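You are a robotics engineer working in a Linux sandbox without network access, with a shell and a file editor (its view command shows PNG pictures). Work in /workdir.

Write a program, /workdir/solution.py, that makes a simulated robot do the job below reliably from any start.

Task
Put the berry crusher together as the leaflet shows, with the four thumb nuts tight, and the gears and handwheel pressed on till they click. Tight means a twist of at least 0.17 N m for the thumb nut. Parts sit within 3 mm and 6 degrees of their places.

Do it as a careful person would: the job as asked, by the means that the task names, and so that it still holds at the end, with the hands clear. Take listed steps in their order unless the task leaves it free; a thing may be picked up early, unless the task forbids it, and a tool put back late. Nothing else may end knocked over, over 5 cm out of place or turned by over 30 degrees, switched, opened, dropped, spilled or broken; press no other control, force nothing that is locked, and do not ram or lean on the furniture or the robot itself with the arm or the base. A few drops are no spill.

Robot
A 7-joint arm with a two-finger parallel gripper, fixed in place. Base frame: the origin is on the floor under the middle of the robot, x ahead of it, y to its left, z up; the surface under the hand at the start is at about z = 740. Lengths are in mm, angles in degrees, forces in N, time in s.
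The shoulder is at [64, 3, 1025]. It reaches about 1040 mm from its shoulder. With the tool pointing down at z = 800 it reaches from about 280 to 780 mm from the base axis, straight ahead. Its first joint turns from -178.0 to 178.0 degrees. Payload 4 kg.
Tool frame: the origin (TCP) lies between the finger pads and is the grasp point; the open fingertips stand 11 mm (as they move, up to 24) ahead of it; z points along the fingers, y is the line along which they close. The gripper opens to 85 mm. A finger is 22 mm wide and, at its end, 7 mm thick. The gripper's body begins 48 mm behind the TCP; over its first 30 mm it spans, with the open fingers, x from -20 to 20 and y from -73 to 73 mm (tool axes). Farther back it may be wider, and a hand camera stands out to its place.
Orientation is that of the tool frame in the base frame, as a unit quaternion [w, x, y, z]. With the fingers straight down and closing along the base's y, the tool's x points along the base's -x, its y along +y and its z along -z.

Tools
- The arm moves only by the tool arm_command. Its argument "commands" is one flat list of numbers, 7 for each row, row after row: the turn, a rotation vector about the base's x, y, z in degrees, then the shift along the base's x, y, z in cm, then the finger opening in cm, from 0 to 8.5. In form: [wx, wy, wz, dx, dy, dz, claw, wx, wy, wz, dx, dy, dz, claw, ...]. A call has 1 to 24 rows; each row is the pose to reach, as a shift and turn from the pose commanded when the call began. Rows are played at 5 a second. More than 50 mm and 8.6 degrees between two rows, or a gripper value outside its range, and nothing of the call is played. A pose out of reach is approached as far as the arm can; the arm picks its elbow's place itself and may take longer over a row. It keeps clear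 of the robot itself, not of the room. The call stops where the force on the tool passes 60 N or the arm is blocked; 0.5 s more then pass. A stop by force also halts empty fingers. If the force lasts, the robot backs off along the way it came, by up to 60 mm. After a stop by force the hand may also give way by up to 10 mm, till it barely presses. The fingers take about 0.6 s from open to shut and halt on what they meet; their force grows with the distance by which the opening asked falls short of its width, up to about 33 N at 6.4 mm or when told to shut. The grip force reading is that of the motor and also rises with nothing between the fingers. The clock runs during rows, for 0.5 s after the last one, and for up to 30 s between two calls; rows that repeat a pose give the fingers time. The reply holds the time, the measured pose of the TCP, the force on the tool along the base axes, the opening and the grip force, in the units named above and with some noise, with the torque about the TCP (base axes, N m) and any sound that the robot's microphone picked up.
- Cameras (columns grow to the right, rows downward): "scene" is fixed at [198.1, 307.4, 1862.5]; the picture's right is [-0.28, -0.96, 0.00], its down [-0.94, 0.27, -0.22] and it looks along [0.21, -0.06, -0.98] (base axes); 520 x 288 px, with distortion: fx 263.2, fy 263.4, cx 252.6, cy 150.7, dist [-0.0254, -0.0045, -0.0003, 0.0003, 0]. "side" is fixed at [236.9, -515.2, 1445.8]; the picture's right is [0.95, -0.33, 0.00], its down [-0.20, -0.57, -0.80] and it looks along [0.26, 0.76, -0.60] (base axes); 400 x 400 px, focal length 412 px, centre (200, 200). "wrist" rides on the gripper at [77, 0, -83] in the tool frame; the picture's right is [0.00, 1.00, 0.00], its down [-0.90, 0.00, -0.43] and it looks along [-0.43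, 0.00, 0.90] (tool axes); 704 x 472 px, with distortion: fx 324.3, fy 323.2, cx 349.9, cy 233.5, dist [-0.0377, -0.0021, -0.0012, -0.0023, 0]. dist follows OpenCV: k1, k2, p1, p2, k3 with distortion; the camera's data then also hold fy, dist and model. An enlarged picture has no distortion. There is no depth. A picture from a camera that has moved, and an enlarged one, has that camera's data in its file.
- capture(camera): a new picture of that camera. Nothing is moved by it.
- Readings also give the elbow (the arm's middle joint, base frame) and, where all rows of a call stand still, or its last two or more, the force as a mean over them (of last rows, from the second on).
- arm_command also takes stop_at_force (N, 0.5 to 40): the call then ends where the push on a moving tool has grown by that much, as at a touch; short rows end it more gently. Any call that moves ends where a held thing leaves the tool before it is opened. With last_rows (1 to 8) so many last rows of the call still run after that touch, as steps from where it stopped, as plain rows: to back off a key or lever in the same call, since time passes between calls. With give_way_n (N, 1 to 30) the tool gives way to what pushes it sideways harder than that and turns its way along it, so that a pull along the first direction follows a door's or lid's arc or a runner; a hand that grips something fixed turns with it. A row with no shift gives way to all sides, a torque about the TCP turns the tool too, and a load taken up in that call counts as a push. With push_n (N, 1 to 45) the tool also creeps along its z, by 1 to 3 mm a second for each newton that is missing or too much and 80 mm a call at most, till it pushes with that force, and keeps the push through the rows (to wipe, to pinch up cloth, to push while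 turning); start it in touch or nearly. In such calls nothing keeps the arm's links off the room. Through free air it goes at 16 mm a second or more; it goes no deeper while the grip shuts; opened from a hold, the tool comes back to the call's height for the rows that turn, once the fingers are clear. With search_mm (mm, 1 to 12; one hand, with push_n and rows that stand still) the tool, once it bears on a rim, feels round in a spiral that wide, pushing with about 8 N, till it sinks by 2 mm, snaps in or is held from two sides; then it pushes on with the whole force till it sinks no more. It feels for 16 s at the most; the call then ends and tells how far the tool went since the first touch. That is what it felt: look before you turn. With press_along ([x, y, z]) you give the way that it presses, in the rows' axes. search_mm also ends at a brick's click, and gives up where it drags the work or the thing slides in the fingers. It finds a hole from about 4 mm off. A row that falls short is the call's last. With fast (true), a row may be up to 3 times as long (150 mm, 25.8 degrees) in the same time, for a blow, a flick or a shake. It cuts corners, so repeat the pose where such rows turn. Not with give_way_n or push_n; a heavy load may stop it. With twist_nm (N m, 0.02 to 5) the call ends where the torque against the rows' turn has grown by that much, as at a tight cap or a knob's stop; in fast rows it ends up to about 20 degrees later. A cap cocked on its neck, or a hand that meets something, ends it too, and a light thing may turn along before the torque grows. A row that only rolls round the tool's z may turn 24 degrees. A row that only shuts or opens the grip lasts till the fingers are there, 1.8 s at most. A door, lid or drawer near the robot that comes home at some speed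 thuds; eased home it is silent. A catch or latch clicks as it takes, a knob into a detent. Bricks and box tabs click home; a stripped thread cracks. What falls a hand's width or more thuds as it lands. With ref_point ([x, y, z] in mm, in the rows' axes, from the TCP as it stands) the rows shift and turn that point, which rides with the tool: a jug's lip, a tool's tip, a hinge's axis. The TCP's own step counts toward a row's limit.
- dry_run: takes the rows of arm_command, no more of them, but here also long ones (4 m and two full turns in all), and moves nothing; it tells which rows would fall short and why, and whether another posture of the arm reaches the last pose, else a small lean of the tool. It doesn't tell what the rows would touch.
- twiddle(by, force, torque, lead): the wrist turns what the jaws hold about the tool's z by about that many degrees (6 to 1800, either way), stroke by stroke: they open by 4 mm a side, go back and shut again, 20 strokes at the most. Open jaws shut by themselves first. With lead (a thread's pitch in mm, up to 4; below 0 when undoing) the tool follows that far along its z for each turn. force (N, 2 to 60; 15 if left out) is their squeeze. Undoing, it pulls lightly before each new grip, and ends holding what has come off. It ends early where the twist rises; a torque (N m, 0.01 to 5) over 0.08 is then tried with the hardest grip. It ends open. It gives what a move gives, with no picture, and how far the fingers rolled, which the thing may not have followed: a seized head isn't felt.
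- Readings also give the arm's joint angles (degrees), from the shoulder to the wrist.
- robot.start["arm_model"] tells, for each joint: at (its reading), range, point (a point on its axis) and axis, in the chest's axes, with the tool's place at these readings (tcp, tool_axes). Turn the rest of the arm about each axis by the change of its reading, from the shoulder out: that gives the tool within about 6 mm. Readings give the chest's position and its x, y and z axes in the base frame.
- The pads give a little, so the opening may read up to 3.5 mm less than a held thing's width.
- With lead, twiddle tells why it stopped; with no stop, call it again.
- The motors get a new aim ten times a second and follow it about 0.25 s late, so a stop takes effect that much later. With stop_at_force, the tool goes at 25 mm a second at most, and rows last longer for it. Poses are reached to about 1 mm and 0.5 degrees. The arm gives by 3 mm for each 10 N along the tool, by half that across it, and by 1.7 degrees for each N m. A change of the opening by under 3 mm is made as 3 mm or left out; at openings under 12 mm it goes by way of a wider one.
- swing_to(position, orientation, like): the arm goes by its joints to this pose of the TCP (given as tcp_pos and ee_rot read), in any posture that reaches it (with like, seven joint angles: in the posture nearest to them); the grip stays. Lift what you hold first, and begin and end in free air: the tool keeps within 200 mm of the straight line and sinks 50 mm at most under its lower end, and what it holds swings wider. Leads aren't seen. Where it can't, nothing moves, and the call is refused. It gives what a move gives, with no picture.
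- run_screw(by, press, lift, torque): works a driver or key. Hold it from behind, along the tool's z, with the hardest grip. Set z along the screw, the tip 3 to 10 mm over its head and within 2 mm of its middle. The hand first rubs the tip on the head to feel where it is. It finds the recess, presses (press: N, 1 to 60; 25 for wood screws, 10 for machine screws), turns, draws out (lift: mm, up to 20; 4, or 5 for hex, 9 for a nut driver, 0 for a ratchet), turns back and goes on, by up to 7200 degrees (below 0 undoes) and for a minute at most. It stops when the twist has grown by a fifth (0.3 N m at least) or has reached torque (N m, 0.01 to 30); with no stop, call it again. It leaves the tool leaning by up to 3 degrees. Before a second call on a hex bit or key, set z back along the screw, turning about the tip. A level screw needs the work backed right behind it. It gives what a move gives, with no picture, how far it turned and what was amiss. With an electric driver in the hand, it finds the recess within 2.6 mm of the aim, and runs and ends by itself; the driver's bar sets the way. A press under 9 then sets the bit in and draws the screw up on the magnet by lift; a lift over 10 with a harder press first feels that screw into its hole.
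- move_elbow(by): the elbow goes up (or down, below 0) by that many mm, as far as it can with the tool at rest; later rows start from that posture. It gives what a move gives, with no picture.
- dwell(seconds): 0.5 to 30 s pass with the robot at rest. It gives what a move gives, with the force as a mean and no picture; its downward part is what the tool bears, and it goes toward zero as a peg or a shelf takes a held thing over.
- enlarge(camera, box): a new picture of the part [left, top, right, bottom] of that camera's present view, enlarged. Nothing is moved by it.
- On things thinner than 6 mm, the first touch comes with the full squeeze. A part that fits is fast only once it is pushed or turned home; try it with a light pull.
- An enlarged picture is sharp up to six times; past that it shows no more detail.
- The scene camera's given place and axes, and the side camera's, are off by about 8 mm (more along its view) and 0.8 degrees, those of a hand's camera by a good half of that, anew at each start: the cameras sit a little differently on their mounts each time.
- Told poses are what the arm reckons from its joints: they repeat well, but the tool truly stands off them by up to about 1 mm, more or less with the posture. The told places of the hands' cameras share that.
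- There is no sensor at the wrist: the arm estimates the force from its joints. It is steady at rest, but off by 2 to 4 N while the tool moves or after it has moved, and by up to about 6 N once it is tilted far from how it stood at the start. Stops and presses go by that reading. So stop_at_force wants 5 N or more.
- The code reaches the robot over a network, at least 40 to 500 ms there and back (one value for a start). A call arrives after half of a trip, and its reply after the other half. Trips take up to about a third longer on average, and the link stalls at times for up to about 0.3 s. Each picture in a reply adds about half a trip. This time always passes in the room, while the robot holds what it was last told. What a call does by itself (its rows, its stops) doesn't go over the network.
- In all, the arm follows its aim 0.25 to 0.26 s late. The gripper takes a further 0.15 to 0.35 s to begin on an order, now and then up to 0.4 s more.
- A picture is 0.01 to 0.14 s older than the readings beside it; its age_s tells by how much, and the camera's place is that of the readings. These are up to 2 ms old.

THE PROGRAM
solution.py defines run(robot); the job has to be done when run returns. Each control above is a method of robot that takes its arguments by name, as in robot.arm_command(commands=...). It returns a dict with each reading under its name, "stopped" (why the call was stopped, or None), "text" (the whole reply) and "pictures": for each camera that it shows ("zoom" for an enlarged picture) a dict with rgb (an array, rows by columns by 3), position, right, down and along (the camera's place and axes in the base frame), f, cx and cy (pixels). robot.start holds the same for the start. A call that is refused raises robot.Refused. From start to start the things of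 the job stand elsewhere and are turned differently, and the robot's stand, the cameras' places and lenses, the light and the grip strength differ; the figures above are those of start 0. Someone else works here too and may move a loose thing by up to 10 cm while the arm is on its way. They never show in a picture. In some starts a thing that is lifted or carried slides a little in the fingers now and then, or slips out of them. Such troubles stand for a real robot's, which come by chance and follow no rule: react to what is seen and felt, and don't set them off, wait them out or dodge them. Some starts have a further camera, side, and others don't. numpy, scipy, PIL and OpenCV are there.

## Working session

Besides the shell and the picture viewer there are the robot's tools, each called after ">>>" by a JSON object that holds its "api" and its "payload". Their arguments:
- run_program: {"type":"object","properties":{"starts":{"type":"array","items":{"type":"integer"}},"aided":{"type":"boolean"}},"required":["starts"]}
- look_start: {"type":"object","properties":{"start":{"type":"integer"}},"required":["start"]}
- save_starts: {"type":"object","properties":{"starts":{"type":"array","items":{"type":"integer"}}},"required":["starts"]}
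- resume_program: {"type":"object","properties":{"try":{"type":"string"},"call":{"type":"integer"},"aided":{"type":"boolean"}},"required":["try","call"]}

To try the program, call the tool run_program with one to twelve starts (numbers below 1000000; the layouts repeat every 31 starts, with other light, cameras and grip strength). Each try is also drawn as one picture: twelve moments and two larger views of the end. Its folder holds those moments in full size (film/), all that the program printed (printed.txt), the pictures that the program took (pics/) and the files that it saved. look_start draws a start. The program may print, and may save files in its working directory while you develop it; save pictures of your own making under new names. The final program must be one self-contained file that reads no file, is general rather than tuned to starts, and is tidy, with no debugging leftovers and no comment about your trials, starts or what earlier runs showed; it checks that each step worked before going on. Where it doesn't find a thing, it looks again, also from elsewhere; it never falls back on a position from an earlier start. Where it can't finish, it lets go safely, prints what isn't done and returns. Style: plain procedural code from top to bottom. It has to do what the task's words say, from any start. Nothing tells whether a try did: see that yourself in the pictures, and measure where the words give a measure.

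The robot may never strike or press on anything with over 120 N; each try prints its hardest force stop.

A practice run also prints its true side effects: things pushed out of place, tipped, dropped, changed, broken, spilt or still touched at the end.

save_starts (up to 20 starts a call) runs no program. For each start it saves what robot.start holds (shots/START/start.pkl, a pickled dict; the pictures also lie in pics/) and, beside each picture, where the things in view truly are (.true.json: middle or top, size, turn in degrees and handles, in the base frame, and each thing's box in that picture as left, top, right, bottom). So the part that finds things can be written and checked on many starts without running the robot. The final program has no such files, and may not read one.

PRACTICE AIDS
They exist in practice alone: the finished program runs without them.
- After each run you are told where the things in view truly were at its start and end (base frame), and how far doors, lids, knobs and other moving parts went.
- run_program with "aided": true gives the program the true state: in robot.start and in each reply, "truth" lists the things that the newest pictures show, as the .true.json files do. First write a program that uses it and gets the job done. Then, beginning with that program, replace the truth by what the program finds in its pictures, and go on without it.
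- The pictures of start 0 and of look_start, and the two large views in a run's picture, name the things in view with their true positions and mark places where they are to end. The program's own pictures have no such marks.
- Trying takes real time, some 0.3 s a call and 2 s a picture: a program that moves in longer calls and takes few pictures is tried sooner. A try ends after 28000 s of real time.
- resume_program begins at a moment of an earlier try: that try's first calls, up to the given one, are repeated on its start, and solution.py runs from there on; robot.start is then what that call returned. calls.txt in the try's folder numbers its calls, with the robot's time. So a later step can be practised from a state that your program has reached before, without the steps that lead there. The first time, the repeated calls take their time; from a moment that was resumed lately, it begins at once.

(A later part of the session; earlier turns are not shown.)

```bash
cd /workdir; cat src/10_geom.py src/20_solids.py src/30_vision.py
```

```text
"""Assemble the berry crusher as its leaflet shows.

Every part is a small solid model whose edges are fitted to pictures of the wrist camera.
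A pose is a 4 x 4 matrix in the base frame; lengths are in mm and angles in degrees.
"""
from types import SimpleNamespace

import cv2
import numpy as np
from scipy import ndimage
from scipy.optimize import least_squares
from scipy.spatial.transform import Rotation

X, Y, Z = np.eye(3)
S = SimpleNamespace()


# ---------------------------------------------------------------- geometry

def unit(v):
    v = np.asarray(v, float)
    return v / np.maximum(np.linalg.norm(v, axis=-1, keepdims=True), 1e-12)


def norm(v):
    return float(np.linalg.norm(v))


def wrap(angle, period=360.0):
    return (angle + period / 2) % period - period / 2


def rotation(vector):
    return cv2.Rodrigues(np.radians(np.asarray(vector, float)))[0]


def rotation_vector(matrix):
    return Rotation.from_matrix(matrix[:3, :3]).as_rotvec(degrees=True)


def pose(place=(0, 0, 0), axes=None):
    T = np.eye(4)
    T[:3, 3] = place
    if axes is not None:
        T[:3, :3] = axes
    return T


def shift(x=0.0, y=0.0, z=0.0):
    return pose((x, y, z))


def turn(axis, angle):
    return pose(axes=rotation(np.asarray(axis) * angle))


def flat_pose(x, y, z, yaw):
    return shift(x, y, z) @ turn(Z, yaw)


def inverse(T):
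    return pose(-T[:3, :3].T @ T[:3, 3], T[:3, :3].T)


def apply(T, points):
    return np.asarray(points, float) @ T[:3, :3].T + T[:3, 3]


def heading(v):
    return float(np.degrees(np.arctan2(v[1], v[0])))


def direction(angle):
    return np.array([np.cos(np.radians(angle)), np.sin(np.radians(angle)), 0.0])


def angle_between(a, b):
    return float(np.degrees(np.arccos(np.clip(unit(a) @ unit(b), -1, 1))))


# ---------------------------------------------------------------- solid models

def prism(outline, axis, low, high):
    """A convex solid, given as its two end polygons."""
    outline = np.array(outline, float)
    return np.array([np.insert(outline, axis, level, axis=1) for level in (low, high)])


def box(x0, x1, y0, y1, z0, z1):
    return prism([(x0, y0), (x1, y0), (x1, y1), (x0, y1)], 2, z0, z1)


def circle(radius, middle=(0, 0), sides=32):
    a = np.arange(sides) * 2 * np.pi / sides
    return np.column_stack([np.cos(a), np.sin(a)]) * radius + middle


def cylinder(radius, low, high, middle=(0, 0), axis=2, sides=32):
    return prism(circle(radius, middle, sides), axis, low, high)


def ring(radius, z, middle=(0, 0), sides=20):
    return np.insert(circle(radius, middle, sides), 2, z, axis=1)


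def mirrored(solids, *axes):
    for axis in axes:
        solids = solids + [s * (1 - 2 * np.eye(3)[axis]) for s in solids]
    return solids


def planes_of(solid):
    """Outward normals and offsets of the side faces, then of the two ends."""
    low, high = solid
    ahead = np.roll(solid, -1, axis=1)
    normals = np.vstack([np.cross(ahead[1] - low, high - ahead[0]),
                         np.cross(solid - solid.mean(1, keepdims=True), ahead - solid).sum(1)])
    on = np.vstack([low, low[0], high[0]])
    normals = unit(normals)
    normals *= np.sign(((on - solid.mean((0, 1))) * normals).sum(1))[:, None]
    return normals, (normals * on).sum(1)


def inside(planes, points, margin=0.0):
    hit = np.zeros(len(points), bool)
    for normals, offsets in planes:
        hit |= (points @ normals.T - offsets < margin).all(1)
    return hit


def hidden(planes, points, eye):
    """Which points lie behind one of the solids, as seen from the eye."""
    rays = unit(eye - points)
    far = np.linalg.norm(eye - points, axis=1)
    out = np.zeros(len(points), bool)
    for normals, offsets in planes:
        rate = rays @ normals.T
        t = (offsets - 0.03 - points @ normals.T) / np.where(abs(rate) < 1e-9, 1e-9, rate)
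        enter = np.where(rate < 0, t, 0).max(1).clip(0)
        leave = np.minimum(np.where(rate > -1e-9, t, np.inf).min(1), far)
        out |= leave - enter > 0.25
    return out


def make_model(solids, loops=(), step=3.0, plain=()):
    """Sample the edges of a union of solids and of closed lines; plain solids only hide things."""
    planes = [planes_of(s) for s in list(solids) + list(plain)]
    edges = []
    for solid, (normals, _) in zip(solids, planes):
        n = solid.shape[1]
        for i in range(n):
            j = (i + 1) % n
            edges += [(solid[0, i], solid[0, j], normals[i], normals[n]),
                      (solid[1, i], solid[1, j], normals[i], normals[n + 1]),
                      (solid[0, j], solid[1, j], normals[i], normals[j])]
    for loop in loops:
        edges += [(a, b, np.zeros(3), np.zeros(3)) for a, b in zip(loop, np.roll(loop, -1, axis=0))]
    rows = []
    for a, b, first, second in edges:
        count = max(1, round(norm(b - a) / step))
        rows += [(a + (b - a) * (k + 0.5) / count, unit(b - a), first, second) for k in range(count)]
    points, tangents, first, second = np.array(rows).transpose(1, 0, 2)
    bend = (first * second).sum(1, keepdims=True)
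    past_first = inside(planes, points + 0.2 * unit(first - second * bend) - 0.02 * second)
    past_second = inside(planes, points + 0.2 * unit(second - first * bend) - 0.02 * first)
    covered = inside(planes, points + 0.2 * unit(first + second))
    keep = ~first.any(1) | ~(past_first | past_second) | (covered & (past_first != past_second))
    return SimpleNamespace(planes=planes, points=points[keep], tangents=tangents[keep], first=first[keep],
                           second=second[keep], smooth=bend[keep, 0] > 0.9)


def placed_planes(planes, T):
    return [(n @ T[:3, :3].T, d + n @ (T[:3, :3].T @ T[:3, 3])) for n, d in planes]


# ---------------------------------------------------------------- pictures and edge fitting

def make_view(picture):
    """A picture with its camera; self.cover lists the solids that may hide things in it."""
    axes = np.column_stack([picture['right'], picture['down'], picture['along']])
    rgb = np.ascontiguousarray(picture['rgb'])
    tone = cv2.GaussianBlur(rgb.astype(np.float32), (0, 0), 0.7)
    grain = float(np.median(abs(tone[:, 2:] - tone[:, :-2]))) / 2
    told = pose(picture['position'], Rotation.from_matrix(axes).as_matrix())
    return SimpleNamespace(rgb=rgb, tone=tone, grain=max(grain, 0.15), told=told, T=told, cover=[], channels={},
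                           focal=np.array([picture['f'], picture.get('fy', picture['f'])], float),
                           centre=np.array([picture['cx'], picture['cy']]) - 0.5,
                           dist=np.array(picture.get('dist', np.zeros(5)), float))


def project(view, points):
    p = apply(inverse(view.T), points)
    x, y = np.moveaxis(p[..., :2] / np.maximum(p[..., 2:], 1.0), -1, 0).clip(-1.6, 1.6)
    k1, k2, p1, p2, k3 = view.dist
    r2 = x * x + y * y
    k = 1 + r2 * (k1 + r2 * (k2 + r2 * k3))
    xy = [x * k + 2 * p1 * x * y + p2 * (r2 + 2 * x * x), y * k + p1 * (r2 + 2 * y * y) + 2 * p2 * x * y]
    return np.where(p[..., 2:] > 1, np.stack(xy, -1) * view.focal + view.centre, -1e4)


def on_level(view, pixels, z):
    """Where the rays through these pixels meet the level z."""
    xy = (np.array(pixels, float).reshape(-1, 1, 2) - view.centre) / view.focal
    xy = cv2.undistortPoints(xy, np.eye(3), view.dist)[:, 0]
    rays = np.column_stack([xy, np.ones(len(xy))]) @ view.T[:3, :3].T
    return view.T[:3, 3] + rays * ((z - view.T[2, 3]) / rays[:, 2:])


def in_picture(view, pixels, margin=3):
    return ((pixels > margin) & (pixels < np.array(view.rgb.shape[1::-1]) - 1 - margin)).all(-1)


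def sample(image, pixels):
    pixels = pixels.astype(np.float32)
    return cv2.remap(image, pixels[..., 0], pixels[..., 1], cv2.INTER_LINEAR, borderMode=cv2.BORDER_REPLICATE)


def visible_edges(view, model, T, cover=()):
    """The model's edge points that the view shows: index, place, pixel and normal in the picture."""
    eye = apply(inverse(T), view.T[:3, 3])
    to_eye = eye - model.points
    facing = (to_eye * model.first).sum(1) * (to_eye * model.second).sum(1)
    index = np.flatnonzero((~model.smooth | (facing < 0)) & in_picture(view, project(view, apply(T, model.points))))
    index = index[~hidden(model.planes, model.points[index], eye)]
    index = index[~hidden(view.cover + list(cover), apply(T, model.points[index]), view.T[:3, 3])]
    points = apply(T, model.points[index])
    pixels = project(view, points)
    along = project(view, points + 0.2 * model.tangents[index] @ T[:3, :3].T) - pixels
    scale = view.focal[0] / apply(inverse(view.T), points)[:, 2]
    keep = np.linalg.norm(along, axis=1) > 0.04 * scale
    along = unit(along[keep])
    return SimpleNamespace(index=index[keep], points=points[keep], pixels=pixels[keep], along=along,
                           normals=along[:, ::-1] * [1, -1], scale=scale[keep])


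def edge_profiles(view, edges, reach):
    """Edge strength across each edge point, pixel by pixel, in units of the picture's grain."""
    steps = np.arange(-reach - 1, reach + 2)
    across = edges.pixels[:, None] + steps[None, :, None] * edges.normals[:, None]
    strips = [sample(view.tone, across + k * edges.along[:, None]) for k in (-3, -1.5, 0, 1.5, 3)]
    mean = sum(strips) / 5
    slope = np.linalg.norm(mean[:, 2:] - mean[:, :-2], axis=2) / 2
    drift = np.linalg.norm(strips[4] + strips[3] - strips[1] - strips[0], axis=2)[:, 1:-1] / 9
    return np.maximum(slope - 0.8 * drift, 0) / view.grain * in_picture(view, across[:, 1:-1], 1)


def nearest_edges(profiles, spread):
    """Offset (pixels) and weight of the likeliest edge in each profile."""
    left, mid, right = profiles[:, :-2], profiles[:, 1:-1], profiles[:, 2:]
    steps = np.arange(mid.shape[1]) - mid.shape[1] // 2
    offsets = steps + ((left - right) / np.minimum(2 * (left - 2 * mid + right), -1e-6)).clip(-0.5, 0.5)
    strength = np.where((mid >= left) & (mid > right) & (mid > 2), mid, 0)
    best = (np.sqrt(strength) * np.exp(-0.5 * (offsets / spread[:, None]) ** 2)).argmax(1)
    rows = np.arange(len(mid))
    found = strength[rows, best]
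    return offsets[rows, best], found / (found + 4)


def twists(T, shifts=(), turns=()):
    """Free motions of a thing: shifts along, and turns about, axes of the frame T."""
    rows = [np.r_[np.zeros(3), T[:3, :3] @ a] for a in shifts]
    for a in turns:
        w = np.radians(T[:3, :3] @ a)
        rows.append(np.r_[w, np.cross(T[:3, 3], w)])
    return np.array(rows)


def displaced(T, motions, amounts):
    w, v = np.split(np.asarray(amounts) @ motions, 2)
    return pose(T[:3, 3] + np.cross(w, T[:3, 3]) + v, rotation(np.degrees(w)) @ T[:3, :3])


def pixel_rates(view, edges, motions):
    """How far each edge point moves in the picture for one unit of each motion."""
    moved = edges.points + 0.05 * (np.cross(motions[:, None, :3], edges.points) + motions[:, None, 3:])
    return (project(view, moved) - edges.pixels) / 0.05


def edge_rates(view, edges, motions):
    return (pixel_rates(view, edges, motions) * edges.normals).sum(2).T


def edge_channels(tone, grain):
    """Edge strength from 0 to 1 at each pixel, for each of eight directions of the edge's normal."""
    gx, gy = (cv2.Sobel(tone, cv2.CV_32F, *order, scale=1 / 8) for order in ((1, 0), (0, 1)))
    xx, xy, yy = (cv2.GaussianBlur((a * b).sum(2), (0, 0), 0.8) for a, b in ((gx, gx), (gx, gy), (gy, gy)))
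    sharp = np.sqrt((xx - yy) ** 2 + 4 * xy ** 2)
    strength = np.maximum(np.sqrt(sharp) / grain - 1.5, 0)
    strength /= strength + 6
    cos, sin = (xx - yy) / (sharp + 1e-6), 2 * xy / (sharp + 1e-6)
    return [strength * np.maximum(cos * float(np.cos(a)) + sin * float(np.sin(a)), 0) ** 2
            for a in np.arange(8) * np.pi / 4]


def channel_of(normals):
    return np.rint(np.arctan2(normals[..., 1], normals[..., 0]) / np.pi * 8).astype(int) % 8


def widened_channels(view, radius):
    if not view.channels:
        view.channels[0] = np.array(edge_channels(view.tone, view.grain))
    if radius not in view.channels:
        disc = cv2.getStructuringElement(cv2.MORPH_ELLIPSE, (radius | 1, radius | 1))
        view.channels[radius] = np.array([cv2.GaussianBlur(cv2.dilate(c, disc), (0, 0), radius / 2)
                                          for c in view.channels[0]])
    return view.channels[radius]


def coarse_fit(views, model, T, motions, spans, cover=()):
    """Try a grid of displacements within the spans; gives the pose that meets the most edges, and its score."""
    count = {1: 41, 2: 25, 3: 15, 4: 9}.get(len(spans), 5)
    grid = np.stack(np.meshgrid(*[np.linspace(-s, s, count) for s in spans]), -1).reshape(-1, len(spans))
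    total, used = -1e-4 * ((grid / spans) ** 2).sum(1), 5
    for view in views:
        edges = visible_edges(view, model, T, cover)
        if len(edges.index) < 5:
            continue
        rates = pixel_rates(view, edges, motions)
        cell = np.median((np.linalg.norm(rates, axis=2).T * spans).max(1)) / (count - 1)
        maps = widened_channels(view, int(np.clip(round(cell), 1, 12)))
        stride = 1 + len(edges.index) // 250
        channels = channel_of(edges.normals)
        for i in range(0, len(channels), stride):
            u, v = np.rint(edges.pixels[i] + grid @ rates[:, i]).astype(int).T
            total += maps[channels[i], v.clip(0, maps.shape[1] - 1), u.clip(0, maps.shape[2] - 1)] * stride
        used += len(channels)
    return displaced(T, motions, grid[total.argmax()]), total.max() / used


def edge_equations(view, model, T, motions, spread, cover=()):
    """Weighted rows and right sides that pull the model onto edges within about spread mm."""
    edges = visible_edges(view, model, T, cover)
    if len(edges.index) < 3:
        return np.zeros((0, len(motions))), np.zeros(0), np.zeros(0)
    width = np.maximum(spread * edges.scale, 0.9)
    offsets, weights = nearest_edges(edge_profiles(view, edges, int(2.5 * width.max()) + 2), width)
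    met = (weights > 0) & (abs(offsets) < 1.3 * width)
    weights = np.sqrt(weights) / (1 + (offsets / width) ** 2) / np.maximum(0.25 * edges.scale, 0.7)
    return edge_rates(view, edges, motions) * weights[:, None], offsets * weights, met


def fine_fit(views, model, T, motions, cover=(), spreads=(1.5, 1.0, 0.7, 0.5, 0.35, 0.35)):
    """Pull the model onto the nearest edges; gives the pose and the share of its edges that are met."""
    for spread in spreads:
        rows, sides, met = (np.concatenate(a) for a in zip(*[
            edge_equations(view, model, T, motions, spread, cover) for view in views]))
        T = displaced(T, motions, np.linalg.solve(rows.T @ rows + 0.3 * np.eye(len(motions)), rows.T @ sides))
    return T, met.sum() / max(len(met), 25)
```

```bash
cd /workdir; cat src/40_parts.py src/50_motion.py
```

```text
# ---------------------------------------------------------------- the crusher and the hand
# The frame's axes: x along the rollers toward the gears, y to the back, z up from the bench.

WALL_X, ROLLER_Y, ROLLER_Z, STUD_Y, STUD_TOP, WALL_TOP = 68.0, 21.5, 89.5, 58.0, 132.0, 97.0


def frame_model():
    post = prism([(-5.9, 70), (5.9, 70), (5.9, 94), (4, WALL_TOP), (-4, WALL_TOP), (-5.9, 94)], 0, 62.1, 73.9)
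    cheek = prism([(37.1, 70), (71.8, 70), (71.8, WALL_TOP), (39, WALL_TOP), (37.1, 94)], 0, 62.1, 73.9)
    stud = [cylinder(2.9, WALL_TOP, STUD_TOP - 1.5, (WALL_X, STUD_Y), sides=20),
            np.array([ring(2.9, STUD_TOP - 1.5, (WALL_X, STUD_Y)), ring(1.8, STUD_TOP - 0.3, (WALL_X, STUD_Y))])]
    channel = [box(56.2, 62.1, 41.2, 43.4, 53.7, 96), box(56.2, 62.1, 52.2, 54.3, 53.7, 96)]
    return make_model([box(-99.8, 99.8, -84.8, 84.8, 0, 5)] + mirrored([box(-40, 40, 72, 75.2, 5, 10.8)], 1)
                      + mirrored([box(62.1, 73.9, -71.8, 71.8, 5, 70), post], 0)
                      + mirrored([cheek] + stud + channel, 0, 1))


def rectangle(a, b, z):
    return np.array([(-a, -b, z), (a, -b, z), (a, b, z), (-a, b, z)], float)


def rounded_rectangle(a, b, radius, z):
    return np.array([np.sign(corner) * (a - radius, b - radius, 0) + radius * direction(90 * k + t) + z * Z
                     for k, corner in enumerate(((1, 1, 0), (-1, 1, 0), (-1, -1, 0), (1, -1, 0)))
                     for t in np.linspace(0, 90, 6)])


def gear_model(teeth, tip):
    root = tip - 2.55
    tooth = prism([(root - 0.3, -1.75), (tip, -0.9), (tip, 0.9), (root - 0.3, 1.75)], 2, 0, 12)
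    return make_model([cylinder(root, 0, 12, sides=2 * teeth), cylinder(12, 12, 20.4)]
                      + [apply(turn(Z, 360 * k / teeth), tooth) for k in range(teeth)], [ring(5.25, 20.4)], step=2.5)


def roller_model(long):
    steps = [(19.5, -56, 56), (6, -80, -56), (6, 56, 81), (5, 81, 101.7)] + [(4, 101.7, 121.7)] * long
    return make_model([cylinder(radius, low, high, axis=0, sides=24) for radius, low, high in steps])


def make_kinds():
    """For each kind of part: its model, its height over the bench at rest, and the turn that repeats its shape."""
    bearing = ([box(-10.4, 10.4, -14.9, 14.9, 0, 13.5)] + mirrored([box(6.7, 10.4, 14.9, 18, 0, 26)], 0, 1)
               + mirrored([prism([(6.4, 13.5), (14.9, 13.5), (14.9, 26), (8.5, 26), (6.4, 23)], 0, -10.4, 10.4)], 1))
    bar = [box(-9.8, 9.8, -72, 72, 0, 16)] + mirrored([prism([(17.7, 16), (72, 16), (72, 22), (21, 22)], 0, -9.8, 9.8)], 1)
    hopper = [box(-73, 73, -66, 66, 66, 88), np.array([rectangle(55.5, 36.4, 26), rectangle(73, 66, 66)]),
              box(-55.5, 55.5, -36.4, 36.4, 0, 26), box(-77.8, 77.8, -17, 17, 0, 3)]
    pan = np.array([rounded_rectangle(49.8, 66.9, 10, 2), rounded_rectangle(52.7, 69.5, 10.4, 40)])
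    wheel = [cylinder(45.2, 0, 12, sides=48), cylinder(11.7, 12, 21.8), cylinder(9.1, 18, 48, (36, 0), sides=24),
             np.array([ring(9.1, 48, (36, 0), 24), ring(6, 53, (36, 0), 24)])]
    wheel_rings = [ring(4.2, 21.8), ring(36.2, 13.5, sides=48), ring(43.4, 13.5, sides=48)]
    table = {
        'pan': (make_model([pan]), 0, 180),
        'bearing': (make_model(bearing, step=1.5), 0, 180),
        'red roller': (roller_model(True), 19.3, 360),
        'blue roller': (roller_model(False), 19.3, 360),
        'guard': (make_model([box(-61, 61, -2.9, 2.9, 0, 40)], step=2), 4, 180),
        'bar': (make_model(bar, [ring(4, 22, (0, y)) for y in (-STUD_Y, STUD_Y)], step=2), 0, 180),
        'nut': (make_model([cylinder(12.55, 5.5, 18.8), cylinder(8.4, 0, 5.5)], [ring(3.3, 18.8)], step=1.5), 0, 0),
        'red gear': (gear_model(18, 18.25), 0, 360 / 18),
        'blue gear': (gear_model(27, 26.85), 0, 360 / 27),
        'wheel': (make_model(wheel, wheel_rings), 0, 360),
        'hopper': (make_model(hopper, [rectangle(71, 64, 88)]), 0, 180),
        'rack': (make_model([box(-35, 35, -40, 40, 0, 17.5)], step=2), 0, 180),
        'frame': (frame_model(), 0, 180),
    }
    return {name: SimpleNamespace(model=m, rest=rest, period=period) for name, (m, rest, period) in table.items()}


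def fingertip(opening):
    """How far the fingertips stand ahead of the TCP."""
    return 23.8 - 0.009 * (opening / 2 - 4) ** 2


def finger_solids(opening):
    y, z = opening / 2, fingertip(opening)
    reach = 66 + 0.1 * opening
    return mirrored([box(-11, 11, y, y + 6.7, z - 38, z), box(-8, 8, y + 6.7, y + 13.5, z - 38, z - 6.5),
                     prism([(y + 2, z - 37), (y + 18, z - 37), (y + 31, z - 45), (reach, -80), (8, -80)], 0, -19, 19)], 1)


def hand_solids(opening):
    reach = 64 + 0.1 * opening
    return finger_solids(opening) + [
        box(-14, 14, -reach, reach, -96, -70), box(-20, 20, -42, 42, -104, -49),
        cylinder(40, -190, -100, sides=12), cylinder(48, -355, -190, sides=12), box(-57, -32, -18, 18, -122, -83),
        prism([(64, -95), (89, -83), (101, -106), (76, -118), (35, -126), (35, -112)], 1, -22, 22),
        box(30, 79, -45, 45, -168, -137)]


# ---------------------------------------------------------------- moving the arm

class Trouble(Exception):
    """A step did not go as it should."""


def take_readings(reply):
    if 'tcp_pos' in reply:
        w, x, y, z = reply['ee_rot']
        S.tool = pose(reply['tcp_pos'], Rotation.from_quat([x, y, z, w]).as_matrix())
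        S.force = np.array(reply['contact_force'], float)
        S.width = reply['width']
        S.joints = np.array(reply['joint angles'], float)
    return reply


def read_arm(start):
    arm = start['arm_model']
    shoulder, elbow, wrist = (np.array(arm['point'][i]) for i in (1, 3, 5))
    S.shoulder = np.array(start['chest position']) + (*arm['point'][0][:2], shoulder[2])
    S.upper_arm, S.forearm, S.hand = norm(elbow - shoulder), norm(wrist - elbow), norm(arm['tcp'] - wrist)


def posture(T):
    """Joint angles for a tool pose with the elbow up, and the reach (mm) that is left to spare."""
    wrist = T[:3, 3] - S.hand * T[:3, 2] - S.shoulder
    a, b, d = S.upper_arm, S.forearm, norm(wrist)
    lift = np.degrees(np.arccos(np.clip((a * a + d * d - b * b) / (2 * a * d), -1, 1)))
    bend = np.degrees(np.arccos(np.clip((d * d - a * a - b * b) / (2 * a * b), -1, 1)))
    swing, lean = heading(wrist), angle_between(wrist, Z) - lift
    M = (rotation(Z * swing) @ rotation(Y * (lean + bend))).T @ T[:3, :3] @ rotation(Z * 180)
    roll, pitch = -heading(M[:, 2]), angle_between(M[:, 2], Z)
    if abs(roll) > 90 and pitch < 40:
        roll, pitch = wrap(roll + 180), -pitch
    spin = -heading((rotation(Y * -pitch) @ rotation(Z * roll) @ M)[:, 0])
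    return np.array([swing, lean, 0, bend, roll, pitch, spin]), a + b - d


def strain(T):
    """Zero for a comfortable pose, growing toward the arm's limits; infinite beyond them."""
    q, spare = posture(T)
    if spare < 6 or q[3] > 141 or abs(q[4]) > 135 or abs(q[5]) > 113 or abs(q[6]) > 168 or abs(q[0]) > 168:
        return np.inf
    return float(np.sum(np.maximum([(35 - spare) / 15, (q[3] - 132) / 8, (q[5] - 100) / 12, (abs(q[6]) - 145) / 20,
                                    (20 - q[5]) / 20 * min(1, abs(q[4]) / 20)], 0)))


def hand_pose(place, roll, lean=(0, 0)):
    """A tool pose by its roll (0: camera outward) and its lean (outward, to the left) from straight down."""
    bearing = heading(np.asarray(place) - S.shoulder)
    return pose(place, rotation(Z * bearing) @ rotation((lean[1], -lean[0], 0)) @ rotation(Z * roll) @ rotation(X * 180))


def hand_terms(T, spin=None):
    """Bearing, radius, height, roll and lean of a tool pose; the roll counts from where joint 7 is at zero."""
    offset = T[:3, 3] - S.shoulder
    M = rotation(Z * -heading(offset)) @ T[:3, :3]
    tilt = unit(np.cross(-Z, M[:, 2])) * angle_between(-Z, M[:, 2])
    roll = heading(rotation(-tilt) @ M[:, 0])
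    q = posture(T)[0] if spin is None else spin
    near = q[6] + q[4] * np.cos(np.radians(q[5]))
    return np.array([heading(offset), norm(offset[:2]), T[2, 3], near + wrap(roll - near), -tilt[1], tilt[0]])


def from_terms(terms):
    bearing, radius, z, roll, *lean = terms
    return hand_pose((*(S.shoulder + radius * direction(bearing))[:2], z), roll, lean)


def line(start, end, step=45.0, angle=8.0):
    """Poses along the straight way from one tool pose to another."""
    offset, spin = end[:3, 3] - start[:3, 3], rotation_vector(end[:3, :3] @ start[:3, :3].T)
    count = int(max(1, np.ceil(norm(offset) / step), np.ceil(norm(spin) / angle)))
    return [pose(start[:3, 3] + offset * t, rotation(spin * t) @ start[:3, :3]) for t in np.arange(1, count + 1) / count]


def raised(T, by):
    return shift(z=by) @ T


def play(poses, **options):
    """Run through tool poses at the present opening; gives the last reply."""
    for first in range(0, len(poses), 20):
        chunk = poses[first:first + 20]
        rows = [[*rotation_vector(T[:3, :3] @ S.aim[:3, :3].T), *(T[:3, 3] - S.aim[:3, 3]) / 10, S.opening / 10]
                for T in chunk]
        reply = take_readings(S.robot.arm_command(commands=np.round(rows, 4).ravel().tolist(), **options))
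        felt_its_way = 'push_n' in options or 'give_way_n' in options
        short = norm(S.tool[:3, 3] - chunk[-1][:3, 3]) > 4 + 0.4 * norm(S.force)
        S.aim = S.tool if reply['stopped'] or short or felt_its_way else chunk[-1]
        if reply['stopped']:
            break
    return reply


def go(*targets, step=45.0, **options):
    """Straight moves through free air."""
    poses = [S.aim]
    for T in targets:
        poses += line(poses[-1], T, step)
    reply = play(poses[1:] + poses[-1:], **options)
    if reply['stopped'] or norm(S.tool[:3, 3] - targets[-1][:3, 3]) > 8:
        raise Trouble(f"the hand did not get through ({reply['stopped'] or 'out of reach'})")


def set_opening(opening):
    S.opening = float(np.clip(opening, 0, 85))
    return play([S.aim] * 3)


def within_reach(T):
    """The pose itself, or the nearest one toward the shoulder that the arm can take."""
    for _ in range(60):
        if posture(T)[1] >= 12:
            break
        T = pose(-5 * direction(heading(T[:3, 3] - S.shoulder))) @ T
    return T


def arc(start, end):
    """Poses that carry the tool round the shoulder, rolling it the way that joint 7 allows."""
    a, b = hand_terms(start, S.joints), hand_terms(end)
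    change = b - a
    change[0] = wrap(change[0])
    way = np.hypot(np.radians(change[0]) * max(a[1], b[1]), norm(change[1:3]))
    count = int(max(1, way / 35, (abs(change[0] + change[3]) + norm(change[4:])) / 7)) + 1
    return [within_reach(from_terms(a + change * t)) for t in np.arange(1, count + 1) / count]


def swing(T):
    """Go to a pose in free air in the posture with the elbow up."""
    x, y, z, w = Rotation.from_matrix(T[:3, :3]).as_quat().tolist()
    take_readings(S.robot.swing_to(position=T[:3, 3].tolist(), orientation=[w, x, y, z], like=posture(T)[0].tolist()))
    S.aim = S.tool


def travel(T, level):
    """Rise to a level that clears everything, cross over and come down to a pose."""
    start = within_reach(raised(S.aim, max(0, level - S.aim[2, 3])))
    end = within_reach(raised(T, max(0, level - T[2, 3])))
    go(start, *arc(start, end), T)


def settle(T, back, tolerance=0.3):
    """Come to a pose from a little way back, again and again till the arm's friction is made up for."""
    for _ in range(5):
        error = S.tool[:3, 3] - T[:3, 3]
        if norm(S.aim[:3, 3] - T[:3, 3]) < 1e-6:
            if norm(error - back * (error @ back)) < tolerance and abs(error @ back) < 2 * tolerance:
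                break
            S.aim = S.tool
        side = unit(np.cross(back, direction(heading(T[:3, 3] - S.shoulder))))
        go(pose(4 * back + 2 * side) @ T, T)
    S.aim = T
```

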